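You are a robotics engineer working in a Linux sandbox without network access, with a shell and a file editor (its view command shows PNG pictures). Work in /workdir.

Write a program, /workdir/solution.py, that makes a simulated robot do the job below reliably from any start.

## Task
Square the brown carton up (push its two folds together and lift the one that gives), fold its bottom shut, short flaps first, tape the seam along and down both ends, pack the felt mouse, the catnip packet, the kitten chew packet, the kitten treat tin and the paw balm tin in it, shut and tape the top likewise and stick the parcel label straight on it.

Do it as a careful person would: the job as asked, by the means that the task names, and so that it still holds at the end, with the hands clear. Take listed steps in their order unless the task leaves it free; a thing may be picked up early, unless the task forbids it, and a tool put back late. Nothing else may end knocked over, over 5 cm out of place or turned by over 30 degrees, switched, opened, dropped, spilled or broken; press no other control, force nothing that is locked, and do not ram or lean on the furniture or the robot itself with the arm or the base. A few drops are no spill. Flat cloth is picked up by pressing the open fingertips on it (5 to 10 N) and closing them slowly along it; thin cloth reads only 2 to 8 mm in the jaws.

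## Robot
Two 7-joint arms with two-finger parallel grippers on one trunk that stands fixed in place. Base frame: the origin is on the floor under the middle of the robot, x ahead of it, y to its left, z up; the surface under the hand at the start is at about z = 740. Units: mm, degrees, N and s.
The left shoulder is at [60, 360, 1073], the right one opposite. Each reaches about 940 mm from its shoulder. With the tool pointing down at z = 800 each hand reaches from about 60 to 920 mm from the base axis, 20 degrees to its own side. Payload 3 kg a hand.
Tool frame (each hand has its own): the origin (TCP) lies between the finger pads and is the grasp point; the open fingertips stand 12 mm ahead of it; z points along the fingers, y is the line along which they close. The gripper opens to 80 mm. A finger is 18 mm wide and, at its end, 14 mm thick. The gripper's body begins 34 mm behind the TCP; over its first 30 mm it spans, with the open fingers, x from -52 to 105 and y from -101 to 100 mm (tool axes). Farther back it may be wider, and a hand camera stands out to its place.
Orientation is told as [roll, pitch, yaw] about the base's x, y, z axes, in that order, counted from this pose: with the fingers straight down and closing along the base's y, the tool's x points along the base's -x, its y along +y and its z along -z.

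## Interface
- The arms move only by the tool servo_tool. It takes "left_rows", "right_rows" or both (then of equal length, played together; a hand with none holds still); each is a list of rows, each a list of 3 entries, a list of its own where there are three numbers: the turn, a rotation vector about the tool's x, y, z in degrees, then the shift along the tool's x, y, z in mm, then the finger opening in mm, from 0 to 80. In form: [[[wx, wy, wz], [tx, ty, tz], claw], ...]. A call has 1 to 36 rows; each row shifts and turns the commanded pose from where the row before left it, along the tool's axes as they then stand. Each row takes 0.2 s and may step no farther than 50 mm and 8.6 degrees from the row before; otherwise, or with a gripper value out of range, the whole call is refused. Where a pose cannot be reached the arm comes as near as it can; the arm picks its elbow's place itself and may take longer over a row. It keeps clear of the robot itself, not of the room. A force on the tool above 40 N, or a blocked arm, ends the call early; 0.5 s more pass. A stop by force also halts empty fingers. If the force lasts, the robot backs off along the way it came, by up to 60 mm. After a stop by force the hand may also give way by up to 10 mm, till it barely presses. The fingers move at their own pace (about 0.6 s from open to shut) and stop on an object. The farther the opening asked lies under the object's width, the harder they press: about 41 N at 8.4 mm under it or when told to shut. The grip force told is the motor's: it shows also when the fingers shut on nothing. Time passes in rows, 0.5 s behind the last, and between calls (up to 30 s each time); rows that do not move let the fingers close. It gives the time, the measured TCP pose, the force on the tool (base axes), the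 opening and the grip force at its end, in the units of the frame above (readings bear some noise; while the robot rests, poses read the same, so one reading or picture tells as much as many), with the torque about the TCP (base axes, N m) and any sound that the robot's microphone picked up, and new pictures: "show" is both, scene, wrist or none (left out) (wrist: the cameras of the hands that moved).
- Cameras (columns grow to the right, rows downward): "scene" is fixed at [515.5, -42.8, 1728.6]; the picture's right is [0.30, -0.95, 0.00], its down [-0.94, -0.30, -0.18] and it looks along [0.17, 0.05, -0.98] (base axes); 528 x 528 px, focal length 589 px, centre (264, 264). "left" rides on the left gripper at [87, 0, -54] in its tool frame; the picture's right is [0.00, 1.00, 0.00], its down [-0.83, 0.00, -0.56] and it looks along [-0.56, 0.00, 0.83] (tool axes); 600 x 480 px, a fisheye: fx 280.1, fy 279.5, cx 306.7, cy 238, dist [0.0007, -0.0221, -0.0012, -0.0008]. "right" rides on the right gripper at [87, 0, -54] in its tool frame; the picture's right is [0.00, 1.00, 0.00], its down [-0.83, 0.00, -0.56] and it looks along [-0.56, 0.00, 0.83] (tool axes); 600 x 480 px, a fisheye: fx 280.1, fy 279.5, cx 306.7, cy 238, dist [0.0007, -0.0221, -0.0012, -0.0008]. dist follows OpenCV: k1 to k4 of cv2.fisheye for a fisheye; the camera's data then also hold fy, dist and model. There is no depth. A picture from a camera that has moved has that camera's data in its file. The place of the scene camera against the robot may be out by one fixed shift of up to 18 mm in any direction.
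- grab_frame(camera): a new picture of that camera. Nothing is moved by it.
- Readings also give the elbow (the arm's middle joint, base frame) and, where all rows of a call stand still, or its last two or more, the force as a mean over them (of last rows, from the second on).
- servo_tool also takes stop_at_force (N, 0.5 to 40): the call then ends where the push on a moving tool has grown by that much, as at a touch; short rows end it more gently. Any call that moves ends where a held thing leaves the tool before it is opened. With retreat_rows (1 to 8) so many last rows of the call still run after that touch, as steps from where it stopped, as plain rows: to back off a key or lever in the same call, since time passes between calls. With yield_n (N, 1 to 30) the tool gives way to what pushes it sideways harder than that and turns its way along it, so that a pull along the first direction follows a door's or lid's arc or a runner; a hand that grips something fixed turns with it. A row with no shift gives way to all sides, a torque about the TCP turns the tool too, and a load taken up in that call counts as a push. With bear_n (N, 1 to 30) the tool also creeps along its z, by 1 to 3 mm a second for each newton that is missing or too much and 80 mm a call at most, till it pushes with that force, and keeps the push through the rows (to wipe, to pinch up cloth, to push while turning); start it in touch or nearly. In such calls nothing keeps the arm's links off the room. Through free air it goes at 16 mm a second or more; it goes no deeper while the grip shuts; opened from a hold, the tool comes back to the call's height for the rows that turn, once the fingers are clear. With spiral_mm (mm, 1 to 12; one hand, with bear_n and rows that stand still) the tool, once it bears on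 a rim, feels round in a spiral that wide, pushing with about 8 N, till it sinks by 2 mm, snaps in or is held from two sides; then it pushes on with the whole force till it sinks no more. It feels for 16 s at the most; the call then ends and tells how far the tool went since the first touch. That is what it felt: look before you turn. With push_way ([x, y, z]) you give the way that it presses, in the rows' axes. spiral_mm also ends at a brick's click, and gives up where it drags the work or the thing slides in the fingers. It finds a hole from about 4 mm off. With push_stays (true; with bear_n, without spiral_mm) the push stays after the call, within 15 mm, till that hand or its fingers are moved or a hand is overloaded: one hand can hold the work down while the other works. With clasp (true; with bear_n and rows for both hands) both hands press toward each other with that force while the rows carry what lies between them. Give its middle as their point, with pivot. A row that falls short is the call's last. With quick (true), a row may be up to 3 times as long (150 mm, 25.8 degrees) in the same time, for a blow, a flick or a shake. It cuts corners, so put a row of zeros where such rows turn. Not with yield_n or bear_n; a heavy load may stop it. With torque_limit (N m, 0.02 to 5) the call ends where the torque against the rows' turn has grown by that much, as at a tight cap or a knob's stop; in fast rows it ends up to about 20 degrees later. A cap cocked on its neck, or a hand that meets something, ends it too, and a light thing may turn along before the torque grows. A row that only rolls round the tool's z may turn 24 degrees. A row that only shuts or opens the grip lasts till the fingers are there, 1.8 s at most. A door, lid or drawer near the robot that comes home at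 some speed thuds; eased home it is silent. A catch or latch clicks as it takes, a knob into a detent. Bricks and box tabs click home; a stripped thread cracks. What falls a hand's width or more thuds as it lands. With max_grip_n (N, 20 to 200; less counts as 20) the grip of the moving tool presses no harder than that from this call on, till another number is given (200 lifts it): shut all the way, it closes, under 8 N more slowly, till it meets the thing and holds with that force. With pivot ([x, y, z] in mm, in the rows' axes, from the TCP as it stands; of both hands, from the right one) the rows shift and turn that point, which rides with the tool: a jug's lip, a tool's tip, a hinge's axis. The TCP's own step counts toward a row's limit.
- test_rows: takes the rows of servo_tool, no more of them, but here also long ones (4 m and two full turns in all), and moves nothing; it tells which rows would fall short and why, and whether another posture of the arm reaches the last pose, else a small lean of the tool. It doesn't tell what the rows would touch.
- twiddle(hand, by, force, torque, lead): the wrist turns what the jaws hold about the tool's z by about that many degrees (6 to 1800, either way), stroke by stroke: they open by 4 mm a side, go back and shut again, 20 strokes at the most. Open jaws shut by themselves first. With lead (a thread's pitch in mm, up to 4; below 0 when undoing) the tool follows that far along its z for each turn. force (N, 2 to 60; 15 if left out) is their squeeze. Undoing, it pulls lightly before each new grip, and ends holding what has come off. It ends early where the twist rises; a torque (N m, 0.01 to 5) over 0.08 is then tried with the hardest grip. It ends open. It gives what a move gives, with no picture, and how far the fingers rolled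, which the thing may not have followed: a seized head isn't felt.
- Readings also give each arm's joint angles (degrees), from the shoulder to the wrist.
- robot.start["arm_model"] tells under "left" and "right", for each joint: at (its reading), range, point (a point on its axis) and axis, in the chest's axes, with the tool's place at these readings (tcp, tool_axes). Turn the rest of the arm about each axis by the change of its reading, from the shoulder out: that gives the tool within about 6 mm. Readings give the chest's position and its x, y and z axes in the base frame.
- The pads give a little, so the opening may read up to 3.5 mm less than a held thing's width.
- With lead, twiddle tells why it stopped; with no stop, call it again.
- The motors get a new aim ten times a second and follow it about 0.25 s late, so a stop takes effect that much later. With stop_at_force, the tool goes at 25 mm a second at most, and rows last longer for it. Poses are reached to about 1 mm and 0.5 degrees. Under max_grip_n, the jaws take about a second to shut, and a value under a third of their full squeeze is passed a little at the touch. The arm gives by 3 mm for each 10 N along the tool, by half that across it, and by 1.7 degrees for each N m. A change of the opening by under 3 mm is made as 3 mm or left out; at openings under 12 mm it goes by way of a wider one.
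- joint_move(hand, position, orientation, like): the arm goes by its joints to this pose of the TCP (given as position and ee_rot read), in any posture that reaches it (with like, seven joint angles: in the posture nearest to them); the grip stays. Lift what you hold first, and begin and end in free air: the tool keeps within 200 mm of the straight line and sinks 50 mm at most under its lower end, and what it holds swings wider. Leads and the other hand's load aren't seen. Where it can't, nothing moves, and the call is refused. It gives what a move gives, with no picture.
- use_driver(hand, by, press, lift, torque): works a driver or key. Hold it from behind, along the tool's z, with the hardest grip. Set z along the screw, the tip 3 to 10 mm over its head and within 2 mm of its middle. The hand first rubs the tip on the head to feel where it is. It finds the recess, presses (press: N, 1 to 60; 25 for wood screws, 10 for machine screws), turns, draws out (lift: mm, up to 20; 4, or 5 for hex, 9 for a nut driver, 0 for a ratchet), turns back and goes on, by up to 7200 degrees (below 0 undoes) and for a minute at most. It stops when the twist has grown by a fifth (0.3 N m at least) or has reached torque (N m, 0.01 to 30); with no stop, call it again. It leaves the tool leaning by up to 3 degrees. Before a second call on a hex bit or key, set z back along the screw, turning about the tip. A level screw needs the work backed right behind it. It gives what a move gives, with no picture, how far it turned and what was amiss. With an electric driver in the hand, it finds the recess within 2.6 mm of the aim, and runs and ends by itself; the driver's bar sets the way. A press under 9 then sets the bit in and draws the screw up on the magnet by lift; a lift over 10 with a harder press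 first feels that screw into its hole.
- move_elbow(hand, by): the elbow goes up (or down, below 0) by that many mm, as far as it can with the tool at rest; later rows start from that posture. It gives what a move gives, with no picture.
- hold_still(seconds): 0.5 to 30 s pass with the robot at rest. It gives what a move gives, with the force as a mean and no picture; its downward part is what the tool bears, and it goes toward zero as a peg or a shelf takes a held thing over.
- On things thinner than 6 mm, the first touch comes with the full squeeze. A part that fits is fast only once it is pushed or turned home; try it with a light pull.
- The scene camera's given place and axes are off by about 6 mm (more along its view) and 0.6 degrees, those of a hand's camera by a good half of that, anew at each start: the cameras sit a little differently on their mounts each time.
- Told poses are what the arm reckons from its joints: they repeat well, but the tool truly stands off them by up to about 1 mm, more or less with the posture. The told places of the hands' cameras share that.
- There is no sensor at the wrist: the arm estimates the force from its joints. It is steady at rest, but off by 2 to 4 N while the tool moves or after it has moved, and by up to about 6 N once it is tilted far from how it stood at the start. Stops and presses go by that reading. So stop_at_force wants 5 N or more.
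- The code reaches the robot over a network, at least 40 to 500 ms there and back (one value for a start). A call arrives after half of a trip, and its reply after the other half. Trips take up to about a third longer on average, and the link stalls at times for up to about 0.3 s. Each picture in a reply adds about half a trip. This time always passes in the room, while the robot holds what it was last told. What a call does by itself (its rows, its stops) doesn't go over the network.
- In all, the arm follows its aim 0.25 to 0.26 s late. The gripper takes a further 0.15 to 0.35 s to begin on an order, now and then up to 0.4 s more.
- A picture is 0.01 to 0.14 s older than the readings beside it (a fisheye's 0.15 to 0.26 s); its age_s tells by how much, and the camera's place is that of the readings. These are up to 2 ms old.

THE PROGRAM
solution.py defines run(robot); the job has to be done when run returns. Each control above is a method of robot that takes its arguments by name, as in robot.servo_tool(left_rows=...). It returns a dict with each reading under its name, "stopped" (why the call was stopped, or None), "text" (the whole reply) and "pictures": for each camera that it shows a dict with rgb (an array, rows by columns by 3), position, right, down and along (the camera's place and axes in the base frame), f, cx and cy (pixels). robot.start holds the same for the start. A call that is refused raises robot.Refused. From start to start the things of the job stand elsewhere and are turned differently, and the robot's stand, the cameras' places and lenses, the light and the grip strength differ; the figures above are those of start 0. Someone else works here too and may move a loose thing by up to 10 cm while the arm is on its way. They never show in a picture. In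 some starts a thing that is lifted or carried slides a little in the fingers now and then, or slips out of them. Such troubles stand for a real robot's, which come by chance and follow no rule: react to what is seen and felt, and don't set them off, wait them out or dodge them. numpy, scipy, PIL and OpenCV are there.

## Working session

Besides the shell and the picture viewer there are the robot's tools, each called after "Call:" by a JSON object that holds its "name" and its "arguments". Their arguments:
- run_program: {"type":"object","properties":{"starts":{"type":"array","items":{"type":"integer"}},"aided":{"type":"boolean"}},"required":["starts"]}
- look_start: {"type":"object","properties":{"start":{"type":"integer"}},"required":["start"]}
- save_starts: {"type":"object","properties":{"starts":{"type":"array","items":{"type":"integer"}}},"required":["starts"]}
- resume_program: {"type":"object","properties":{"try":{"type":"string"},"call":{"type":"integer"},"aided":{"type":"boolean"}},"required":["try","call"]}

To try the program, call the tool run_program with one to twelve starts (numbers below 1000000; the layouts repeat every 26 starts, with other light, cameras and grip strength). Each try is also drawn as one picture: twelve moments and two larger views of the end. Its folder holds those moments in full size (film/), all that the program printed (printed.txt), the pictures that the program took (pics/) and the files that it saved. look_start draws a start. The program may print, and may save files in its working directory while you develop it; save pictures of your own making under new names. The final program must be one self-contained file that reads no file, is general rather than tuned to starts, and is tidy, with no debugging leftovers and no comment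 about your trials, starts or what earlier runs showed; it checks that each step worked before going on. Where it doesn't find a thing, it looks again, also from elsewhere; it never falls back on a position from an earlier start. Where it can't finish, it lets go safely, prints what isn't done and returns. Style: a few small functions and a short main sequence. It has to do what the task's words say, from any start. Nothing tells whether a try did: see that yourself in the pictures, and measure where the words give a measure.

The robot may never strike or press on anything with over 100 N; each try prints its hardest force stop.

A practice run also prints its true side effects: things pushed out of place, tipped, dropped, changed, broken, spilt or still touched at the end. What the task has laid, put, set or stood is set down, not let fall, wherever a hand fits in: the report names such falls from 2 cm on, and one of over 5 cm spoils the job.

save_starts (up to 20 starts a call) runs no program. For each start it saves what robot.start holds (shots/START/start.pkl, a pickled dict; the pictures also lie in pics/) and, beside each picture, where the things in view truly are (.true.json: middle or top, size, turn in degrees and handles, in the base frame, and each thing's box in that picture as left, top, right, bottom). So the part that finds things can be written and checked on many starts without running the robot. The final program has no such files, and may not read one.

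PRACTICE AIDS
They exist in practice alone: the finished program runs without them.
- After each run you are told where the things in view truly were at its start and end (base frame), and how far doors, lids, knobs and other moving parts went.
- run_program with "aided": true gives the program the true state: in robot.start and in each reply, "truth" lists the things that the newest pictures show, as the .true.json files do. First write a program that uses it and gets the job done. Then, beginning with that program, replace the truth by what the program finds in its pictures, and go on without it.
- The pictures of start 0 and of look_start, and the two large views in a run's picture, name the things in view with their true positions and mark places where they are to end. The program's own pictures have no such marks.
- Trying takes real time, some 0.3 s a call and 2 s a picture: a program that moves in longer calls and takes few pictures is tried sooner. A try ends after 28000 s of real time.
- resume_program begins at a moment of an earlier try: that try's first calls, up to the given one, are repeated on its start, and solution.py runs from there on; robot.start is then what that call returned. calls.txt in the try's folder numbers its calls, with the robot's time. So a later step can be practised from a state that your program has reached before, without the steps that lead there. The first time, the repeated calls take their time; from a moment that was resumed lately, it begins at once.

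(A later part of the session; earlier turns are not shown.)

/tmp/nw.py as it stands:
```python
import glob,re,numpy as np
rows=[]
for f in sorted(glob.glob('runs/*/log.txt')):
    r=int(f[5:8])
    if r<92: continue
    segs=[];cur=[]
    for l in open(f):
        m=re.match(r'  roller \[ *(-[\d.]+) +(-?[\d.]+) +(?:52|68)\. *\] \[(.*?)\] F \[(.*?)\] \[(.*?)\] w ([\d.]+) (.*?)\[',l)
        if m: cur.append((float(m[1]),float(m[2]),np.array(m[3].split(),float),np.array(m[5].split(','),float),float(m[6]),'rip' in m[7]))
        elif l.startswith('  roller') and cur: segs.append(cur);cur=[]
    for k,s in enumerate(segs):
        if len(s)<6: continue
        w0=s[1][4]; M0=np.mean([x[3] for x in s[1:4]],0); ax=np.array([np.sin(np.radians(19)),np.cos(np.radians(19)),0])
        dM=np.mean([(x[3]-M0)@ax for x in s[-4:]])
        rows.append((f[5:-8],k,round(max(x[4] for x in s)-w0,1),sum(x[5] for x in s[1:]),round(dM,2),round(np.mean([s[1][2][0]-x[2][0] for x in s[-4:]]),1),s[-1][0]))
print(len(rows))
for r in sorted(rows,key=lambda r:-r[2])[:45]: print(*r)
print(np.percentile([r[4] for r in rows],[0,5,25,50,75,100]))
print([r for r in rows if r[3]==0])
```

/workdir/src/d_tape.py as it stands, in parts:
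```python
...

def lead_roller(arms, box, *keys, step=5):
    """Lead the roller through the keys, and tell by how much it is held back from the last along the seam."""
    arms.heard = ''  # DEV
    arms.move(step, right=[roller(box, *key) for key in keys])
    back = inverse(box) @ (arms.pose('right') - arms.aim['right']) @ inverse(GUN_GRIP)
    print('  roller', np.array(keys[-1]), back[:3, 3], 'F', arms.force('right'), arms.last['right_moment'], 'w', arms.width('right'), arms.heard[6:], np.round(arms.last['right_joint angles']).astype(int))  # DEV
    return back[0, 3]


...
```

Call:
{"name": "run_program", "arguments": {"starts": [1018,1019,2000,2001,2003,2004,2005,2009,2010,2011], "aided": true}}

```text
start 1018: the program ran to its end; ended at 1093 s after 493 calls; force stops 0; side effects: none; picture: runs/133_start1018/film.png
truly, at the start (base frame, mm): brown carton middle [627.0, -23.0, 742.0], turned -56.0 degrees; felt mouse middle [661.0, 173.0, 762.0], turned 0.0 degrees; brown carton inside top [594.0, -45.0, 828.0], turned -56.0 degrees; catnip packet middle [836.0, 313.0, 766.0], turned -88.0 degrees; kitten chew packet middle [752.0, 315.0, 767.0], turned -93.0 degrees; kitten treat tin middle [836.0, 193.0, 771.0], turned -90.0 degrees; paw balm tin middle [756.0, 215.0, 764.0], turned -90.0 degrees; parcel label middle [583.0, 297.0, 825.0], turned -90.0 degrees; brown carton back bottom flap middle [647.0, -214.0, 752.0], turned to 0.0 degrees (shut 90.0, open 0.0); brown carton front bottom flap middle [553.0, -73.0, 742.0], turned to 0.0 degrees (shut 90.0, open 0.0); brown carton left bottom flap middle [542.0, -50.0, 749.0], turned to 0.0 degrees (shut 90.0, open 0.0); brown carton back wall middle [721.0, -165.0, 752.0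], turned to 178.0 degrees (shut 90.0, open 0.0); brown carton right bottom flap middle [665.0, -233.0, 745.0], turned to -0.0 degrees (shut 90.0, open 0.0); brown carton left wall middle [613.0, -2.0, 749.0], turned to 2.0 degrees (shut 90.0, open 0.0); label feeder middle [609.0, 297.0, 787.0], turned -90.0 degrees; brown carton back top flap middle [795.0, -115.0, 752.0], turned to 0.0 degrees (shut 90.0, open 0.0)
truly, at the end (base frame, mm): brown carton middle [646.0, -221.0, 787.0], turned 160.0 degrees; parcel label middle [665.0, -179.0, 835.0], turned -109.0 degrees; label feeder middle [609.0, 297.0, 787.0], turned -90.0 degrees; blue tape gun middle [663.0, -443.0, 779.0], turned 9.0 degrees; brown carton front top flap middle [661.0, -181.0, 833.0], turned to 90.2 degrees (shut 90.0, open 0.0); tape gun board middle [670.0, -444.0, 745.0], turned -84.0 degrees; brown carton left top flap middle [737.0, -163.0, 829.0], turned to 89.9 degrees (shut 90.0, open 0.0); brown carton right top flap middle [609.0, -114.0, 829.0], turned to 89.9 degrees (shut 90.0, open 0.0); goods board middle [700.0, 255.0, 745.0], turned -90.0 degrees; brown carton back top flap middle [685.0, -97.0, 833.0], turned to 90.2 degrees (shut 90.0, open 0.0); brown carton right wall middle [568.0, -101.0, 787.0], turned to 87.7 degrees (shut 90.0, open 0.0); tea towel middle [450.0, 702.0, 882.0], its own corners [[283.0, 815.0, 880.0], [285.0, 811.0, 882.0], [292.0, 812.0, 883.0], [296.0, 812.0, 886.0]], 27% lying open
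truly, parts that move: brown carton back bottom flap turns from 90 (shut) to 0 (open) degrees: 0 at the start, -35.1 to 90.3 on the way, 90 at the end; brown carton front bottom flap turns from 90 (shut) to 0 (open) degrees: 0 at the start, -1.5 to 90.3 on the way, 90 at the end; brown carton left bottom flap turns from 90 (shut) to 0 (open) degrees: 0 at the start, 0 to 92.7 on the way, 89.7 at the end; brown carton back wall turns from 90 (shut) to 0 (open) degrees: 178 at the start, 47.1 to 178 on the way, 92.3 at the end; brown carton right bottom flap turns from 90 (shut) to 0 (open) degrees: -0 at the start, -0 to 92.2 on the way, 89.7 at the end; brown carton left wall turns from 90 (shut) to 0 (open) degrees: 2 at the start, 2 to 132.9 on the way, 87.7 at the end; brown carton back top flap turns from 90 (shut) to 0 (open) degrees: 0 at the start, -35.2 to 90.3 on the way, 90.2 at the end; brown carton left top flap turns from 90 (shut) to 0 (open) degrees: 0 at the start, -1.2 to 91.7 on the way, 89.9 at the end
peek labelled [ 672.6 -138.4  -20.    -2.2] (array([  6.8, -40.8,   0.7]), np.float64(1.0), 0) l F[1.2 1.  0.8] w14.3 r F[-3.7 -2.2 -1.6] w44.0
The parcel is done.

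start 1019: the program ran to its end; ended at 1072 s after 497 calls; force stops 0; side effects: none; picture: runs/133_start1019/film.png
truly, at the start (base frame, mm): brown carton middle [714.0, -48.0, 742.0], turned -81.0 degrees; felt mouse middle [717.0, 126.0, 762.0], turned 0.0 degrees; brown carton inside top [675.0, -54.0, 828.0], turned -81.0 degrees; catnip packet middle [892.0, 266.0, 766.0], turned -88.0 degrees; kitten chew packet middle [808.0, 268.0, 767.0], turned -93.0 degrees; kitten treat tin middle [892.0, 146.0, 771.0], turned -90.0 degrees; paw balm tin middle [812.0, 168.0, 764.0], turned -90.0 degrees; parcel label middle [639.0, 250.0, 825.0], turned -90.0 degrees; label feeder middle [665.0, 250.0, 787.0], turned -90.0 degrees; brown carton back bottom flap middle [652.0, -229.0, 752.0], turned to 0.0 degrees (shut 90.0, open 0.0); brown carton front bottom flap middle [626.0, -61.0, 742.0], turned to 0.0 degrees (shut 90.0, open 0.0); brown carton left bottom flap middle [626.0, -36.0, 749.0], turned to 0.0 degrees (shut 90.0, open 0.0); brown carton back wall middle [740.0, -216.0, 752.0], turned to 178.0 degrees (shut 90.0, open 0.0); brown carton right bottom flap middle [660.0, -254.0, 745.0], turned to -0.0 degrees (shut 90.0, open 0.0); brown carton left wall middle [710.0, -23.0, 749.0], turned to 2.0 degrees (shut 90.0, open 0.0); brown carton right wall middle [744.0, -241.0, 745.0], turned to 2.0 degrees (shut 90.0, open 0.0)
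truly, at the end (base frame, mm): brown carton middle [647.0, -224.0, 787.0], turned 160.0 degrees; parcel label middle [659.0, -179.0, 835.0], turned -110.0 degrees; brown carton front top flap middle [662.0, -183.0, 833.0], turned to 90.2 degrees (shut 90.0, open 0.0); label feeder middle [665.0, 250.0, 787.0], turned -90.0 degrees; blue tape gun middle [715.0, -451.0, 779.0], turned -10.0 degrees; tea towel middle [500.0, 652.0, 882.0], its own corners [[333.0, 765.0, 880.0], [335.0, 761.0, 882.0], [342.0, 762.0, 883.0], [346.0, 762.0, 886.0]], 27% lying open; brown carton left top flap middle [738.0, -166.0, 829.0], turned to 89.9 degrees (shut 90.0, open 0.0); brown carton right top flap middle [609.0, -116.0, 829.0], turned to 89.9 degrees (shut 90.0, open 0.0); tape gun board middle [721.0, -454.0, 745.0], turned -103.0 degrees; brown carton back top flap middle [685.0, -99.0, 833.0], turned to 90.2 degrees (shut 90.0, open 0.0); brown carton left wall middle [779.0, -179.0, 787.0], turned to 87.7 degrees (shut 90.0, open 0.0); brown carton right wall middle [568.0, -103.0, 787.0], turned to 87.7 degrees (shut 90.0, open 0.0); goods board middle [756.0, 208.0, 745.0], turned -90.0 degrees; ironing board middle [400.0, 650.0, 439.0], turned 0.0 degrees
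truly, parts that move: brown carton back bottom flap turns from 90 (shut) to 0 (open) degrees: 0 at the start, -35.2 to 90.3 on the way, 90 at the end; brown carton front bottom flap turns from 90 (shut) to 0 (open) degrees: 0 at the start, -1.5 to 90.3 on the way, 90 at the end; brown carton left bottom flap turns from 90 (shut) to 0 (open) degrees: 0 at the start, 0 to 91.5 on the way, 89.7 at the end; brown carton back wall turns from 90 (shut) to 0 (open) degrees: 178 at the start, 45.3 to 178 on the way, 92.3 at the end; brown carton right bottom flap turns from 90 (shut) to 0 (open) degrees: -0 at the start, -0 to 91.3 on the way, 89.7 at the end; brown carton left wall turns from 90 (shut) to 0 (open) degrees: 2 at the start, 2 to 134.7 on the way, 87.7 at the end; brown carton right wall turns from 90 (shut) to 0 (open) degrees: 2 at the start, 2 to 134.7 on the way, 87.7 at the end; brown carton back top flap turns from 90 (shut) to 0 (open) degrees: 0 at the start, -34.6 to 90.3 on the way, 90.2 at the end
peek labelled [ 673.4 -141.3  -20.    -2.4] (array([ -0.6, -40.3,   0.7]), np.float64(0.0), 0) l F[-1.7  1.1 -2.8] w14.4 r F[ 0.5  1.5 -0.1] w44.1
The parcel is done.

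start 2000: the program ran to its end; ended at 967 s after 492 calls; force stops 0; side effects: none; picture: runs/133_start2000/film.png
truly, at the start (base frame, mm): brown carton middle [675.0, -8.0, 742.0], turned -88.0 degrees; felt mouse middle [661.0, 173.0, 762.0], turned 0.0 degrees; brown carton inside top [635.0, -10.0, 828.0], turned -88.0 degrees; catnip packet middle [836.0, 313.0, 766.0], turned -88.0 degrees; kitten chew packet middle [752.0, 315.0, 767.0], turned -93.0 degrees; kitten treat tin middle [836.0, 193.0, 771.0], turned -90.0 degrees; paw balm tin middle [756.0, 215.0, 764.0], turned -90.0 degrees; parcel label middle [583.0, 297.0, 825.0], turned -90.0 degrees; brown carton back bottom flap middle [592.0, -182.0, 752.0], turned to 0.0 degrees (shut 90.0, open 0.0); brown carton right bottom flap middle [597.0, -207.0, 745.0], turned to -0.0 degrees (shut 90.0, open 0.0); brown carton back wall middle [681.0, -178.0, 752.0], turned to 178.0 degrees (shut 90.0, open 0.0); brown carton front bottom flap middle [586.0, -12.0, 742.0], turned to 0.0 degrees (shut 90.0, open 0.0); label feeder middle [609.0, 297.0, 787.0], turned -90.0 degrees; brown carton left bottom flap middle [589.0, 13.0, 749.0], turned to 0.0 degrees (shut 90.0, open 0.0); brown carton right wall middle [682.0, -204.0, 745.0], turned to 2.0 degrees (shut 90.0, open 0.0); brown carton left wall middle [674.0, 17.0, 749.0], turned to 2.0 degrees (shut 90.0, open 0.0)
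truly, at the end (base frame, mm): brown carton middle [646.0, -219.0, 787.0], turned 160.0 degrees; parcel label middle [657.0, -175.0, 835.0], turned -110.0 degrees; label feeder middle [609.0, 297.0, 787.0], turned -90.0 degrees; brown carton front top flap middle [661.0, -178.0, 833.0], turned to 90.2 degrees (shut 90.0, open 0.0); blue tape gun middle [697.0, -452.0, 779.0], turned -1.0 degrees; brown carton left top flap middle [737.0, -162.0, 829.0], turned to 89.9 degrees (shut 90.0, open 0.0); tape gun board middle [705.0, -453.0, 745.0], turned -94.0 degrees; brown carton right top flap middle [609.0, -111.0, 829.0], turned to 89.9 degrees (shut 90.0, open 0.0); goods board middle [700.0, 255.0, 745.0], turned -90.0 degrees; brown carton back top flap middle [685.0, -94.0, 833.0], turned to 90.2 degrees (shut 90.0, open 0.0); brown carton left wall middle [778.0, -175.0, 787.0], turned to 87.7 degrees (shut 90.0, open 0.0); tea towel middle [450.0, 702.0, 882.0], its own corners [[283.0, 815.0, 880.0], [285.0, 811.0, 882.0], [292.0, 812.0, 883.0], [296.0, 812.0, 886.0]], 27% lying open; brown carton right wall middle [568.0, -97.0, 787.0], turned to 87.7 degrees (shut 90.0, open 0.0)
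truly, parts that move: brown carton back bottom flap turns from 90 (shut) to 0 (open) degrees: 0 at the start, -34.9 to 90.3 on the way, 90 at the end; brown carton right bottom flap turns from 90 (shut) to 0 (open) degrees: -0 at the start, -0 to 91.5 on the way, 89.7 at the end; brown carton back wall turns from 90 (shut) to 0 (open) degrees: 178 at the start, 45 to 178 on the way, 92.3 at the end; brown carton front bottom flap turns from 90 (shut) to 0 (open) degrees: 0 at the start, -1.5 to 90.3 on the way, 90 at the end; brown carton left bottom flap turns from 90 (shut) to 0 (open) degrees: 0 at the start, 0 to 91.6 on the way, 89.7 at the end; brown carton right wall turns from 90 (shut) to 0 (open) degrees: 2 at the start, 2 to 135 on the way, 87.7 at the end; brown carton left wall turns from 90 (shut) to 0 (open) degrees: 2 at the start, 2 to 135 on the way, 87.7 at the end; brown carton right top flap turns from 90 (shut) to 0 (open) degrees: -0 at the start, -0.5 to 90.8 on the way, 89.9 at the end
peek labelled [ 673.  -136.5  -20.    -1.9] (array([ -1.9, -41.6,   0.7]), np.float64(0.0), 0) l F[1.3 1.1 0.9] w14.3 r F[ 0.3 -2.4  0.3] w44.0
The parcel is done.

start 2001: the program ran to its end; ended at 974 s after 497 calls; force stops 0; side effects: none; picture: runs/133_start2001/film.png
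truly, at the start (base frame, mm): brown carton middle [636.0, -2.0, 742.0], turned -100.0 degrees; felt mouse middle [661.0, 173.0, 762.0], turned 0.0 degrees; brown carton inside top [597.0, 5.0, 828.0], turned -100.0 degrees; catnip packet middle [836.0, 313.0, 766.0], turned -88.0 degrees; kitten chew packet middle [752.0, 315.0, 767.0], turned -93.0 degrees; kitten treat tin middle [836.0, 193.0, 771.0], turned -90.0 degrees; paw balm tin middle [756.0, 215.0, 764.0], turned -90.0 degrees; parcel label middle [583.0, 297.0, 825.0], turned -90.0 degrees; label feeder middle [609.0, 297.0, 787.0], turned -90.0 degrees; brown carton back bottom flap middle [518.0, -153.0, 752.0], turned to 0.0 degrees (shut 90.0, open 0.0); brown carton front bottom flap middle [549.0, 14.0, 742.0], turned to 0.0 degrees (shut 90.0, open 0.0); brown carton left bottom flap middle [557.0, 38.0, 749.0], turned to 0.0 degrees (shut 90.0, open 0.0); brown carton right bottom flap middle [517.0, -178.0, 745.0], turned to -0.0 degrees (shut 90.0, open 0.0); brown carton back wall middle [605.0, -169.0, 752.0], turned to 178.0 degrees (shut 90.0, open 0.0); brown carton left wall middle [641.0, 23.0, 749.0], turned to 2.0 degrees (shut 90.0, open 0.0); brown carton right wall middle [601.0, -194.0, 745.0], turned to 2.0 degrees (shut 90.0, open 0.0)
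truly, at the end (base frame, mm): brown carton middle [650.0, -222.0, 787.0], turned 160.0 degrees; parcel label middle [660.0, -177.0, 835.0], turned -110.0 degrees; label feeder middle [608.0, 297.0, 787.0], turned -90.0 degrees; blue tape gun middle [655.0, -442.0, 779.0], turned 2.0 degrees; brown carton front top flap middle [665.0, -181.0, 833.0], turned to 90.2 degrees (shut 90.0, open 0.0); tape gun board middle [664.0, -443.0, 745.0], turned -90.0 degrees; brown carton left top flap middle [741.0, -163.0, 829.0], turned to 89.9 degrees (shut 90.0, open 0.0); brown carton right top flap middle [612.0, -114.0, 829.0], turned to 89.9 degrees (shut 90.0, open 0.0); goods board middle [700.0, 255.0, 745.0], turned -90.0 degrees; brown carton back top flap middle [688.0, -97.0, 833.0], turned to 90.2 degrees (shut 90.0, open 0.0); brown carton left wall middle [782.0, -176.0, 787.0], turned to 87.7 degrees (shut 90.0, open 0.0); brown carton right wall middle [571.0, -101.0, 787.0], turned to 87.7 degrees (shut 90.0, open 0.0); tea towel middle [450.0, 702.0, 882.0], its own corners [[283.0, 815.0, 880.0], [285.0, 811.0, 882.0], [292.0, 812.0, 883.0], [296.0, 812.0, 886.0]], 27% lying open
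truly, parts that move: brown carton back bottom flap turns from 90 (shut) to 0 (open) degrees: 0 at the start, -35.2 to 90.3 on the way, 90 at the end; brown carton front bottom flap turns from 90 (shut) to 0 (open) degrees: 0 at the start, -1.5 to 90.3 on the way, 90 at the end; brown carton left bottom flap turns from 90 (shut) to 0 (open) degrees: 0 at the start, 0 to 90.7 on the way, 89.7 at the end; brown carton right bottom flap turns from 90 (shut) to 0 (open) degrees: -0 at the start, -0 to 90.6 on the way, 89.7 at the end; brown carton back wall turns from 90 (shut) to 0 (open) degrees: 178 at the start, 45 to 178 on the way, 92.3 at the end; brown carton left wall turns from 90 (shut) to 0 (open) degrees: 2 at the start, 2 to 135 on the way, 87.7 at the end; brown carton right wall turns from 90 (shut) to 0 (open) degrees: 2 at the start, 2 to 135 on the way, 87.7 at the end; brown carton right top flap turns from 90 (shut) to 0 (open) degrees: -0 at the start, -0.4 to 90.7 on the way, 89.9 at the end
peek labelled [ 675.9 -139.2  -20.    -2.7] (array([ -2. , -41. ,   0.7]), np.float64(0.0), 0) l F[-1.   0.7 -0.3] w14.4 r F[ 1.5 -0.2 -1.3] w44.0
The parcel is done.

start 2003: the program ran to its end; ended at 971 s after 487 calls; force stops 0; side effects: none; picture: runs/133_start2003/film.png
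truly, at the start (base frame, mm): brown carton middle [667.0, 25.0, 742.0], turned -110.0 degrees; felt mouse middle [661.0, 223.0, 762.0], turned 0.0 degrees; brown carton inside top [630.0, 39.0, 828.0], turned -110.0 degrees; catnip packet middle [836.0, 363.0, 766.0], turned -88.0 degrees; kitten chew packet middle [752.0, 365.0, 767.0], turned -93.0 degrees; kitten treat tin middle [836.0, 243.0, 771.0], turned -90.0 degrees; paw balm tin middle [756.0, 265.0, 764.0], turned -90.0 degrees; parcel label middle [583.0, 347.0, 825.0], turned -90.0 degrees; label feeder middle [609.0, 347.0, 787.0], turned -90.0 degrees; brown carton back bottom flap middle [525.0, -103.0, 752.0], turned to 0.0 degrees (shut 90.0, open 0.0); goods board middle [700.0, 305.0, 745.0], turned -90.0 degrees; brown carton back wall middle [608.0, -134.0, 752.0], turned to 178.0 degrees (shut 90.0, open 0.0); brown carton front bottom flap middle [584.0, 56.0, 742.0], turned to 0.0 degrees (shut 90.0, open 0.0); brown carton left bottom flap middle [596.0, 78.0, 749.0], turned to 0.0 degrees (shut 90.0, open 0.0); brown carton left wall middle [676.0, 49.0, 749.0], turned to 2.0 degrees (shut 90.0, open 0.0); brown carton back top flap middle [691.0, -165.0, 752.0], turned to 0.0 degrees (shut 90.0, open 0.0)
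truly, at the end (base frame, mm): brown carton middle [643.0, -222.0, 787.0], turned 159.0 degrees; parcel label middle [654.0, -179.0, 835.0], turned -111.0 degrees; label feeder middle [609.0, 347.0, 787.0], turned -90.0 degrees; brown carton front top flap middle [658.0, -182.0, 833.0], turned to 90.2 degrees (shut 90.0, open 0.0); blue tape gun middle [684.0, -358.0, 779.0], turned 4.0 degrees; tape gun board middle [692.0, -360.0, 745.0], turned -88.0 degrees; brown carton left top flap middle [734.0, -165.0, 829.0], turned to 89.9 degrees (shut 90.0, open 0.0); goods board middle [700.0, 305.0, 745.0], turned -90.0 degrees; brown carton right top flap middle [606.0, -114.0, 829.0], turned to 89.9 degrees (shut 90.0, open 0.0); brown carton back top flap middle [682.0, -98.0, 833.0], turned to 90.2 degrees (shut 90.0, open 0.0); brown carton left wall middle [775.0, -179.0, 787.0], turned to 87.7 degrees (shut 90.0, open 0.0); brown carton right wall middle [565.0, -100.0, 787.0], turned to 87.7 degrees (shut 90.0, open 0.0)
truly, parts that move: brown carton back bottom flap turns from 90 (shut) to 0 (open) degrees: 0 at the start, -35.4 to 90.3 on the way, 90 at the end; brown carton back wall turns from 90 (shut) to 0 (open) degrees: 178 at the start, 45 to 178 on the way, 92.3 at the end; brown carton front bottom flap turns from 90 (shut) to 0 (open) degrees: 0 at the start, -1.5 to 90.3 on the way, 90 at the end; brown carton left bottom flap turns from 90 (shut) to 0 (open) degrees: 0 at the start, 0 to 91.8 on the way, 89.7 at the end; brown carton left wall turns from 90 (shut) to 0 (open) degrees: 2 at the start, 2 to 135 on the way, 87.7 at the end; brown carton back top flap turns from 90 (shut) to 0 (open) degrees: 0 at the start, -35.3 to 90.3 on the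 way, 90.2 at the end; brown carton right top flap turns from 90 (shut) to 0 (open) degrees: -0 at the start, -0.6 to 90.8 on the way, 89.9 at the end; brown carton right wall turns from 90 (shut) to 0 (open) degrees: 2 at the start, 2 to 135 on the way, 87.7 at the end
peek labelled [ 670.  -139.5  -21.    -2.9] (array([ -0.8, -42.6,   0.7]), np.float64(0.0), 0) l F[ 0.7 -1.3 -0.3] w14.3 r F[-0.1  1.5  3.5] w43.9
The parcel is done.

start 2004: the program ran to its end; ended at 1077 s after 515 calls; force stops 0; side effects: none; picture: runs/133_start2004/film.png
truly, at the start (base frame, mm): felt mouse middle [664.0, 127.0, 762.0], turned -1.0 degrees; brown carton inside top [676.0, -31.0, 828.0], turned -108.0 degrees; catnip packet middle [841.0, 265.0, 766.0], turned -89.0 degrees; kitten chew packet middle [757.0, 268.0, 767.0], turned -94.0 degrees; kitten treat tin middle [839.0, 145.0, 771.0], turned -91.0 degrees; paw balm tin middle [760.0, 168.0, 764.0], turned -91.0 degrees; parcel label middle [587.0, 252.0, 825.0], turned -91.0 degrees; brown carton back bottom flap middle [577.0, -177.0, 752.0], turned to 0.0 degrees (shut 90.0, open 0.0); brown carton right bottom flap middle [573.0, -203.0, 745.0], turned to -0.0 degrees (shut 90.0, open 0.0); brown carton back wall middle [661.0, -205.0, 752.0], turned to 178.0 degrees (shut 90.0, open 0.0); brown carton right wall middle [654.0, -229.0, 745.0], turned to 2.0 degrees (shut 90.0, open 0.0); brown carton front bottom flap middle [629.0, -16.0, 742.0], turned to 0.0 degrees (shut 90.0, open 0.0); brown carton left bottom flap middle [640.0, 7.0, 749.0], turned to 0.0 degrees (shut 90.0, open 0.0); brown carton back top flap middle [746.0, -232.0, 752.0], turned to 0.0 degrees (shut 90.0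, open 0.0); brown carton left wall middle [721.0, -19.0, 749.0], turned to 2.0 degrees (shut 90.0, open 0.0); brown carton right top flap middle [735.0, -254.0, 745.0], turned to -0.0 degrees (shut 90.0, open 0.0)
truly, at the end (base frame, mm): brown carton middle [645.0, -222.0, 787.0], turned 159.0 degrees; parcel label middle [657.0, -178.0, 835.0], turned -110.0 degrees; brown carton front top flap middle [660.0, -182.0, 833.0], turned to 90.2 degrees (shut 90.0, open 0.0); label feeder middle [613.0, 252.0, 787.0], turned -91.0 degrees; blue tape gun middle [685.0, -431.0, 779.0], turned 2.0 degrees; tape gun board middle [692.0, -431.0, 745.0], turned -91.0 degrees; brown carton left top flap middle [736.0, -166.0, 829.0], turned to 89.9 degrees (shut 90.0, open 0.0); brown carton right top flap middle [609.0, -114.0, 829.0], turned to 89.9 degrees (shut 90.0, open 0.0); brown carton back top flap middle [685.0, -98.0, 833.0], turned to 90.2 degrees (shut 90.0, open 0.0); goods board middle [704.0, 209.0, 745.0], turned -91.0 degrees; brown carton left wall middle [777.0, -180.0, 787.0], turned to 87.7 degrees (shut 90.0, open 0.0); brown carton right wall middle [568.0, -100.0, 787.0], turned to 87.7 degrees (shut 90.0, open 0.0)
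truly, parts that move: brown carton back bottom flap turns from 90 (shut) to 0 (open) degrees: 0 at the start, -35.1 to 90.3 on the way, 90 at the end; brown carton right bottom flap turns from 90 (shut) to 0 (open) degrees: -0 at the start, -0 to 90.7 on the way, 89.7 at the end; brown carton back wall turns from 90 (shut) to 0 (open) degrees: 178 at the start, 45 to 178 on the way, 92.3 at the end; brown carton right wall turns from 90 (shut) to 0 (open) degrees: 2 at the start, 2 to 135 on the way, 87.7 at the end; brown carton front bottom flap turns from 90 (shut) to 0 (open) degrees: 0 at the start, -1.5 to 90.3 on the way, 90 at the end; brown carton left bottom flap turns from 90 (shut) to 0 (open) degrees: 0 at the start, 0 to 90.8 on the way, 89.7 at the end; brown carton back top flap turns from 90 (shut) to 0 (open) degrees: 0 at the start, -35 to 90.3 on the way, 90.2 at the end; brown carton left wall turns from 90 (shut) to 0 (open) degrees: 2 at the start, 2 to 135 on the way, 87.7 at the end
peek labelled [ 673.1 -139.9  -21.    -2.2] (array([ -1.3, -41.4,   0.7]), np.float64(1.0), 0) l F[ 0.4  2.4 -1.2] w14.3 r F[-0.3  0.6 -2. ] w43.9
The parcel is done.

start 2005: the program ran to its end; ended at 1176 s after 542 calls; force stops 0; side effects: none; picture: runs/133_start2005/film.png
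truly, at the start (base frame, mm): brown carton middle [673.0, -16.0, 742.0], turned -83.0 degrees; felt mouse middle [661.0, 173.0, 762.0], turned 0.0 degrees; brown carton inside top [634.0, -21.0, 828.0], turned -83.0 degrees; catnip packet middle [836.0, 313.0, 766.0], turned -88.0 degrees; kitten chew packet middle [752.0, 315.0, 767.0], turned -93.0 degrees; kitten treat tin middle [836.0, 193.0, 771.0], turned -90.0 degrees; paw balm tin middle [756.0, 215.0, 764.0], turned -90.0 degrees; parcel label middle [583.0, 297.0, 825.0], turned -90.0 degrees; label feeder middle [609.0, 297.0, 787.0], turned -90.0 degrees; brown carton back bottom flap middle [606.0, -196.0, 752.0], turned to 0.0 degrees (shut 90.0, open 0.0); brown carton back wall middle [694.0, -185.0, 752.0], turned to 178.0 degrees (shut 90.0, open 0.0); brown carton front bottom flap middle [585.0, -27.0, 742.0], turned to 0.0 degrees (shut 90.0, open 0.0); brown carton left bottom flap middle [585.0, -2.0, 749.0], turned to 0.0 degrees (shut 90.0, open 0.0); brown carton left wall middle [670.0, 9.0, 749.0], turned to 2.0 degrees (shut 90.0, open 0.0); brown carton back top flap middle [782.0, -174.0, 752.0], turned to 0.0 degrees (shut 90.0, open 0.0); blue tape gun middle [669.0, -387.0, 779.0], turned 9.0 degrees
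truly, at the end (base frame, mm): brown carton middle [648.0, -223.0, 787.0], turned 160.0 degrees; parcel label middle [659.0, -182.0, 835.0], turned -110.0 degrees; label feeder middle [609.0, 297.0, 787.0], turned -90.0 degrees; blue tape gun middle [666.0, -385.0, 779.0], turned 10.0 degrees; brown carton front top flap middle [662.0, -183.0, 833.0], turned to 90.2 degrees (shut 90.0, open 0.0); tape gun board middle [673.0, -385.0, 745.0], turned -83.0 degrees; brown carton left top flap middle [738.0, -165.0, 829.0], turned to 89.9 degrees (shut 90.0, open 0.0); brown carton right top flap middle [609.0, -116.0, 829.0], turned to 89.9 degrees (shut 90.0, open 0.0); goods board middle [700.0, 255.0, 745.0], turned -90.0 degrees; brown carton back top flap middle [685.0, -98.0, 833.0], turned to 90.2 degrees (shut 90.0, open 0.0); brown carton right wall middle [568.0, -103.0, 787.0], turned to 87.7 degrees (shut 90.0, open 0.0)
truly, parts that move: brown carton back bottom flap turns from 90 (shut) to 0 (open) degrees: 0 at the start, -35.1 to 90.3 on the way, 90 at the end; brown carton back wall turns from 90 (shut) to 0 (open) degrees: 178 at the start, 45 to 178 on the way, 92.3 at the end; brown carton front bottom flap turns from 90 (shut) to 0 (open) degrees: 0 at the start, -1.5 to 90.3 on the way, 90 at the end; brown carton left bottom flap turns from 90 (shut) to 0 (open) degrees: 0 at the start, 0 to 91.5 on the way, 89.7 at the end; brown carton left wall turns from 90 (shut) to 0 (open) degrees: 2 at the start, 2 to 135 on the way, 87.7 at the end; brown carton back top flap turns from 90 (shut) to 0 (open) degrees: 0 at the start, -35 to 90.3 on the way, 90.2 at the end; brown carton right wall turns from 90 (shut) to 0 (open) degrees: 2 at the start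, 2 to 135 on the way, 87.7 at the end; brown carton right bottom flap turns from 90 (shut) to 0 (open) degrees: -0 at the start, -0 to 91.4 on the way, 89.7 at the end
FAILED #292 t=636 the kitten chew packet is not in the carton | pack:1632
peek labelled [ 674.1 -140.2  -20.    -2.6] (array([  0.1, -44.4,   0.7]), np.float64(0.0), 0) l F[ 1.7 -2.7  0.1] w14.4 r F[-1.5 -0.6 -1.7] w43.9
The parcel is done.

start 2009: the program ran to its end; ended at 1320 s after 572 calls; force stops 0; side effects: none; picture: runs/133_start2009/film.png
truly, at the start (base frame, mm): brown carton middle [706.0, 19.0, 742.0], turned -95.0 degrees; felt mouse middle [661.0, 223.0, 762.0], turned 0.0 degrees; brown carton inside top [666.0, 23.0, 828.0], turned -95.0 degrees; catnip packet middle [836.0, 363.0, 766.0], turned -88.0 degrees; kitten chew packet middle [752.0, 365.0, 767.0], turned -93.0 degrees; kitten treat tin middle [836.0, 243.0, 771.0], turned -90.0 degrees; paw balm tin middle [756.0, 265.0, 764.0], turned -90.0 degrees; parcel label middle [583.0, 347.0, 825.0], turned -90.0 degrees; label feeder middle [609.0, 347.0, 787.0], turned -90.0 degrees; brown carton back bottom flap middle [603.0, -143.0, 752.0], turned to 0.0 degrees (shut 90.0, open 0.0); brown carton right bottom flap middle [605.0, -168.0, 745.0], turned to -0.0 degrees (shut 90.0, open 0.0); brown carton back wall middle [692.0, -150.0, 752.0], turned to 178.0 degrees (shut 90.0, open 0.0); brown carton right wall middle [690.0, -175.0, 745.0], turned to 2.0 degrees (shut 90.0, open 0.0); goods board middle [700.0, 305.0, 745.0], turned -90.0 degrees; brown carton front bottom flap middle [617.0, 27.0, 742.0], turned to 0.0 degrees (shut 90.0, open 0.0); brown carton left bottom flap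 middle [623.0, 51.0, 749.0], turned to 0.0 degrees (shut 90.0, open 0.0)
truly, at the end (base frame, mm): brown carton middle [652.0, -223.0, 787.0], turned 161.0 degrees; parcel label middle [662.0, -180.0, 835.0], turned -109.0 degrees; label feeder middle [608.0, 347.0, 787.0], turned -90.0 degrees; blue tape gun middle [668.0, -382.0, 779.0], turned -11.0 degrees; brown carton front top flap middle [666.0, -182.0, 833.0], turned to 90.2 degrees (shut 90.0, open 0.0); tape gun board middle [675.0, -382.0, 745.0], turned -104.0 degrees; brown carton left top flap middle [741.0, -164.0, 829.0], turned to 89.9 degrees (shut 90.0, open 0.0); goods board middle [700.0, 305.0, 745.0], turned -90.0 degrees; brown carton right top flap middle [612.0, -116.0, 829.0], turned to 89.9 degrees (shut 90.0, open 0.0); brown carton back top flap middle [688.0, -98.0, 833.0], turned to 90.2 degrees (shut 90.0, open 0.0); brown carton right wall middle [571.0, -104.0, 787.0], turned to 87.7 degrees (shut 90.0, open 0.0)
truly, parts that move: brown carton back bottom flap turns from 90 (shut) to 0 (open) degrees: 0 at the start, -35.3 to 90.3 on the way, 90 at the end; brown carton right bottom flap turns from 90 (shut) to 0 (open) degrees: -0 at the start, -0 to 91.3 on the way, 89.7 at the end; brown carton back wall turns from 90 (shut) to 0 (open) degrees: 178 at the start, 45 to 178 on the way, 92.3 at the end; brown carton right wall turns from 90 (shut) to 0 (open) degrees: 2 at the start, 2 to 135 on the way, 87.7 at the end; brown carton front bottom flap turns from 90 (shut) to 0 (open) degrees: 0 at the start, -1.5 to 90.3 on the way, 90 at the end; brown carton left bottom flap turns from 90 (shut) to 0 (open) degrees: 0 at the start, 0 to 91.4 on the way, 89.7 at the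 end; brown carton right top flap turns from 90 (shut) to 0 (open) degrees: -0 at the start, -1.4 to 91.2 on the way, 89.9 at the end; brown carton left wall turns from 90 (shut) to 0 (open) degrees: 2 at the start, 2 to 135 on the way, 87.7 at the end
peek labelled [ 677.  -139.9  -19.    -2.3] (array([ -1.2, -42.8,   0.7]), np.float64(0.0), 0) l F[-2.3  1.2 -0.6] w14.4 r F[-3.5  0.9  2.4] w43.9
The parcel is done.

start 2010: the program ran to its end; ended at 1082 s after 551 calls; force stops 0; side effects: none; picture: runs/133_start2010/film.png
truly, at the start (base frame, mm): brown carton middle [739.0, 27.0, 742.0], turned -111.0 degrees; felt mouse middle [711.0, 223.0, 762.0], turned 0.0 degrees; brown carton inside top [702.0, 41.0, 828.0], turned -111.0 degrees; catnip packet middle [886.0, 363.0, 766.0], turned -88.0 degrees; kitten chew packet middle [802.0, 365.0, 767.0], turned -93.0 degrees; kitten treat tin middle [886.0, 243.0, 771.0], turned -90.0 degrees; paw balm tin middle [806.0, 265.0, 764.0], turned -90.0 degrees; parcel label middle [633.0, 347.0, 825.0], turned -90.0 degrees; brown carton back bottom flap middle [596.0, -100.0, 752.0], turned to 0.0 degrees (shut 90.0, open 0.0); brown carton right bottom flap middle [591.0, -125.0, 745.0], turned to -0.0 degrees (shut 90.0, open 0.0); label feeder middle [659.0, 347.0, 787.0], turned -90.0 degrees; brown carton back wall middle [679.0, -132.0, 752.0], turned to 178.0 degrees (shut 90.0, open 0.0); brown carton front bottom flap middle [656.0, 58.0, 742.0], turned to 0.0 degrees (shut 90.0, open 0.0); brown carton back top flap middle [762.0, -163.0, 752.0], turned to 0.0 degrees (shut 90.0, open 0.0); brown carton left bottom flap middle [669.0, 81.0, 749.0], turned to 0.0 degrees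 (shut 90.0, open 0.0); brown carton left wall middle [748.0, 50.0, 749.0], turned to 2.0 degrees (shut 90.0, open 0.0)
truly, at the end (base frame, mm): brown carton middle [644.0, -224.0, 787.0], turned 158.0 degrees; parcel label middle [656.0, -180.0, 835.0], turned -112.0 degrees; label feeder middle [659.0, 347.0, 787.0], turned -90.0 degrees; brown carton front top flap middle [660.0, -184.0, 833.0], turned to 90.1 degrees (shut 90.0, open 0.0); brown carton left top flap middle [736.0, -169.0, 829.0], turned to 89.9 degrees (shut 90.0, open 0.0); brown carton right top flap middle [610.0, -115.0, 829.0], turned to 89.9 degrees (shut 90.0, open 0.0); goods board middle [750.0, 305.0, 745.0], turned -90.0 degrees; brown carton back top flap middle [686.0, -100.0, 833.0], turned to 90.1 degrees (shut 90.0, open 0.0); blue tape gun middle [827.0, -400.0, 779.0], turned 10.0 degrees; brown carton right wall middle [569.0, -101.0, 787.0], turned to 87.7 degrees (shut 90.0, open 0.0); tape gun board middle [835.0, -401.0, 745.0], turned -82.0 degrees
truly, parts that move: brown carton back bottom flap turns from 90 (shut) to 0 (open) degrees: 0 at the start, -35.1 to 90.3 on the way, 90 at the end; brown carton right bottom flap turns from 90 (shut) to 0 (open) degrees: -0 at the start, -0 to 91.1 on the way, 89.7 at the end; brown carton back wall turns from 90 (shut) to 0 (open) degrees: 178 at the start, 45.1 to 178 on the way, 92.3 at the end; brown carton front bottom flap turns from 90 (shut) to 0 (open) degrees: 0 at the start, -1.5 to 90.3 on the way, 90 at the end; brown carton back top flap turns from 90 (shut) to 0 (open) degrees: 0 at the start, -34.6 to 90.3 on the way, 90.1 at the end; brown carton left bottom flap turns from 90 (shut) to 0 (open) degrees: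 0 at the start, 0 to 91 on the way, 89.7 at the end; brown carton left wall turns from 90 (shut) to 0 (open) degrees: 2 at the start, 2 to 134.9 on the way, 87.7 at the end; brown carton right top flap turns from 90 (shut) to 0 (open) degrees: -0 at the start, -1.4 to 90.7 on the way, 89.9 at the end
FAILED #332 t=661 stopped in row 6 (left hand): the held thing left the tool; the commanded pose is now the  | move:189 < pick:1557 < pack:1624
FAILED #361 t=710 stopped in row 8 (left hand): the held thing left the tool; the commanded pose is now the  | move:189 < pick:1557 < pack:1624
peek labelled [ 672.9 -142.2  -22.    -2.6] (array([ -1.5, -41.4,   0.7]), np.float64(0.0), 0) l F[-0.7 -2.8  0.4] w14.4 r F[-1.4 -0.4 -0.1] w44.0
The parcel is done.

start 2011: the program ran to its end; ended at 1243 s after 576 calls; force stops 0; side effects: none; picture: runs/133_start2011/film.png
truly, at the start (base frame, mm): felt mouse middle [711.0, 223.0, 762.0], turned 0.0 degrees; brown carton inside top [691.0, 52.0, 828.0], turned -104.0 degrees; catnip packet middle [886.0, 363.0, 766.0], turned -88.0 degrees; kitten chew packet middle [802.0, 365.0, 767.0], turned -93.0 degrees; kitten treat tin middle [886.0, 243.0, 771.0], turned -90.0 degrees; paw balm tin middle [806.0, 265.0, 764.0], turned -90.0 degrees; parcel label middle [633.0, 347.0, 825.0], turned -90.0 degrees; brown carton back wall middle [689.0, -122.0, 752.0], turned to 178.0 degrees (shut 90.0, open 0.0); brown carton right wall middle [682.0, -147.0, 745.0], turned to 2.0 degrees (shut 90.0, open 0.0); brown carton back bottom flap middle [602.0, -101.0, 752.0], turned to 0.0 degrees (shut 90.0, open 0.0); brown carton right bottom flap middle [600.0, -126.0, 745.0], turned to -0.0 degrees (shut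 90.0, open 0.0); brown carton right top flap middle [765.0, -167.0, 745.0], turned to -0.0 degrees (shut 90.0, open 0.0); brown carton back top flap middle [775.0, -144.0, 752.0], turned to 0.0 degrees (shut 90.0, open 0.0); label feeder middle [659.0, 347.0, 787.0], turned -90.0 degrees; blue tape gun middle [759.0, -402.0, 779.0], turned -2.0 degrees; brown carton front bottom flap middle [643.0, 64.0, 742.0], turned to 0.0 degrees (shut 90.0, open 0.0)
truly, at the end (base frame, mm): brown carton middle [648.0, -223.0, 787.0], turned 160.0 degrees; parcel label middle [659.0, -179.0, 835.0], turned -110.0 degrees; label feeder middle [659.0, 347.0, 787.0], turned -90.0 degrees; brown carton front top flap middle [663.0, -182.0, 833.0], turned to 90.2 degrees (shut 90.0, open 0.0); blue tape gun middle [756.0, -401.0, 779.0], turned -1.0 degrees; brown carton left top flap middle [739.0, -165.0, 829.0], turned to 89.9 degrees (shut 90.0, open 0.0); brown carton right top flap middle [611.0, -115.0, 829.0], turned to 89.9 degrees (shut 90.0, open 0.0); tape gun board middle [764.0, -402.0, 745.0], turned -94.0 degrees; goods board middle [750.0, 305.0, 745.0], turned -90.0 degrees; brown carton back top flap middle [687.0, -98.0, 833.0], turned to 90.2 degrees (shut 90.0, open 0.0); brown carton left wall middle [780.0, -179.0, 787.0], turned to 87.7 degrees (shut 90.0, open 0.0); brown carton right wall middle [570.0, -102.0, 787.0], turned to 87.7 degrees (shut 90.0, open 0.0); tea towel middle [500.0, 752.0, 882.0], its own corners [[333.0, 865.0, 880.0], [335.0, 861.0, 882.0], [342.0, 862.0, 883.0], [346.0, 862.0, 886.0]], 27% lying open
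truly, parts that move: brown carton back wall turns from 90 (shut) to 0 (open) degrees: 178 at the start, 45 to 178 on the way, 92.3 at the end; brown carton right wall turns from 90 (shut) to 0 (open) degrees: 2 at the start, 2 to 135 on the way, 87.7 at the end; brown carton back bottom flap turns from 90 (shut) to 0 (open) degrees: 0 at the start, -34.9 to 90.3 on the way, 90 at the end; brown carton right bottom flap turns from 90 (shut) to 0 (open) degrees: -0 at the start, -0 to 91.4 on the way, 89.7 at the end; brown carton right top flap turns from 90 (shut) to 0 (open) degrees: -0 at the start, -0.2 to 91.8 on the way, 89.9 at the end; brown carton back top flap turns from 90 (shut) to 0 (open) degrees: 0 at the start, -35 to 90.3 on the way, 90.2 at the end; brown carton front bottom flap turns from 90 (shut) to 0 (open) degrees: 0 at the start, -1.5 to 90.3 on the way, 90 at the end; brown carton left bottom flap turns from 90 (shut) to 0 (open) degrees: 0 at the start, 0 to 91.6 on the way, 89.7 at the end
FAILED #243 t=534 stopped in row 18 (left hand): the held thing left the tool; the commanded pose is now the | move:189 < go:194 < travel:200 < put_in:1572 < pack:1626
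FAILED #355 t=762 the paw balm tin is not well in the fingers | grasp:1526 < pick:1555 < pack:1624
FAILED #382 t=814 stopped in row 4 (left hand): the held thing left the tool; the commanded pose is now the  | move:189 < pick:1556 < pack:1624
peek labelled [ 675.  -140.5  -20.    -1.9] (array([ -1.9, -41.6,   0.7]), np.float64(0.0), 0) l F[-2.1 -1.   0.3] w14.4 r F[-0.2  0.  -1.2] w44.0
The parcel is done.
```

```bash
cd /workdir && cp -r src old/src_133; sed -i 's/r<92/r<133/; s/\[:45\]: print(\*r)/[:45]: print(*r,end=" | ")/' /tmp/nw.py; python3 /tmp/nw.py | sed 's/133_start//g'; grep -h "tight right\|leant\|would meet" runs/133*/log.txt | cut -c1-110 | sed 's/ *#[0-9]* //; s/tight right//; s/lead_roller//' | tr '\n' ' '; echo; grep -B4 -A14 "FAILED" runs/133_start2005/log.txt | sed 's/np.float64//g' | cut -c1-170
```

```text
20
1018 0 1.1 3 0.32 1.6 -116.3 | 1019 0 1.0 3 0.26 2.0 -110.8 | 1018 1 0.6 4 0.29 2.5 -120.7 | 1019 1 0.2 3 0.25 2.8 -122.6 | 2000 0 0.0 3 0.37 2.4 -112.1 | 2000 1 0.0 3 0.28 3.2 -123.4 | 2001 0 0.0 3 0.5 2.8 -114.5 | 2001 1 0.0 3 0.38 3.1 -121.0 | 2003 0 0.0 3 0.34 2.7 -118.3 | 2003 1 0.0 3 0.41 3.2 -124.6 | 2004 0 0.0 3 0.53 3.1 -118.7 | 2004 1 0.0 3 0.43 3.2 -122.3 | 2005 0 0.0 3 0.43 2.8 -115.2 | 2005 1 0.0 3 0.2 3.0 -117.4 | 2009 0 0.0 3 0.42 3.0 -116.0 | 2009 1 0.0 3 0.24 3.2 -121.2 | 2010 0 0.0 3 0.2 2.6 -117.7 | 2010 1 0.0 3 0.27 2.9 -123.7 | 2011 0 0.0 3 0.29 2.8 -119.9 | 2011 1 0.0 3 0.35 3.2 -124.2 | [0.2    0.2    0.2675 0.33   0.4125 0.53  ]
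[]
 [-20 -29  26 166 112  73  16]   [-17 -30  24 166 112  71  16]   [-12 -20  54 163 157  64 -42]   [-24  32  53  91 -27  70 111] fold_short_flap  [-17 -30  24 166 112  71  16]   [-12 -20  53 163 158  63 -43]   [-18 -30  25 166 112  71  17]   [-12 -20  53 163 156  64 -42]   [-19 -29  26 166 112  72  16]   [-10 -20  51 163 157  63 -42]   [-18 -24  60 164 157  66 -39]   [-22 -31  31 167 116  73  18]   [-21 -30  28 166 112  73  17]  
   #290 tight left [ 47  33  -8  85  -3  66 114] travel
SEE 37 #291 t=636 carton [ 591.2 -113.6  -17.1   -2.2   -3.6   -0.3   -1.8  -31.9] q0.18 err [ 0.3 -0.3  0.9  0.5] bb90 bt-29 fb90 ft0 lt0 rt-1 
   packed felt[ 60.  -2. -72.] y-102 t57 catnip[-82. -29. -69.] y-107 t0
   in box kitten chew packet 0
FAILED #292 t=636 the kitten chew packet is not in the carton | pack:1632
end #292 t=636 l[603.3 -74.7 981.5] F[ 1.7 -0.9  0.6] w80 q[ 47  33  -8  85  -3  66 114] r[ 640.3 -479.8 1080.5] F[-0.5 -0.3 -0.4] w0 q[  -3    7   -9  108    2   65 -103
SEE 38 #295 t=636 failed None q0.00 err  
While trying to pack the kitten chew packet: the kitten chew packet is not in the carton.
STEP #301 t=652 pack the kitten chew packet
SEE 39 #304 t=659 carton [ 592.  -113.   -17.2   -2.1   -3.6   -1.    -1.5  -28.5] q0.19 err [1.1 0.3 0.8 0.6] bt-29 fb90 ft0 lt0 rt-1 
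   packed felt[ 59.  -3. -72.] y-102 t57 catnip[-83. -30. -69.] y-107 t0
   in box kitten chew packet 0
   #306 tight left [ 55  34 -18  84   2  66 112] travel
SEE 40 #307 t=666 carton [ 591.3 -113.3  -17.3   -2.3   -2.9   -0.3   -1.4  -32.3] q0.18 err [ 0.4 -0.   0.7  0.5] bb90 bt-29 fb90 ft0 lt0 rt-1 
   packed felt[ 60.  -2. -72.] y-102 t57 catnip[-82. -30. -69.] y-107 t0
   in box kitten chew packet 0
SEE 41 #310 t=671 kitten chew packet [836.  313.9  81.8] q0.17 err [0.  1.9] (0, 836, 314, 82, 0.24, 0.6) (0, 837, 194, -42, 0.24, 0.6) 
   choice [ 0  0  0 12] 11 [836.  313.9 784. ] 34
SEE 42 #314 t=681 kitten chew packet [835.9 312.8  81.8] q0.34 err [-0.1  0.8] (0, 836, 313, 81, 0.34, 0.6) (0, 836, 313, 82, 0.34, 0.6) 
```

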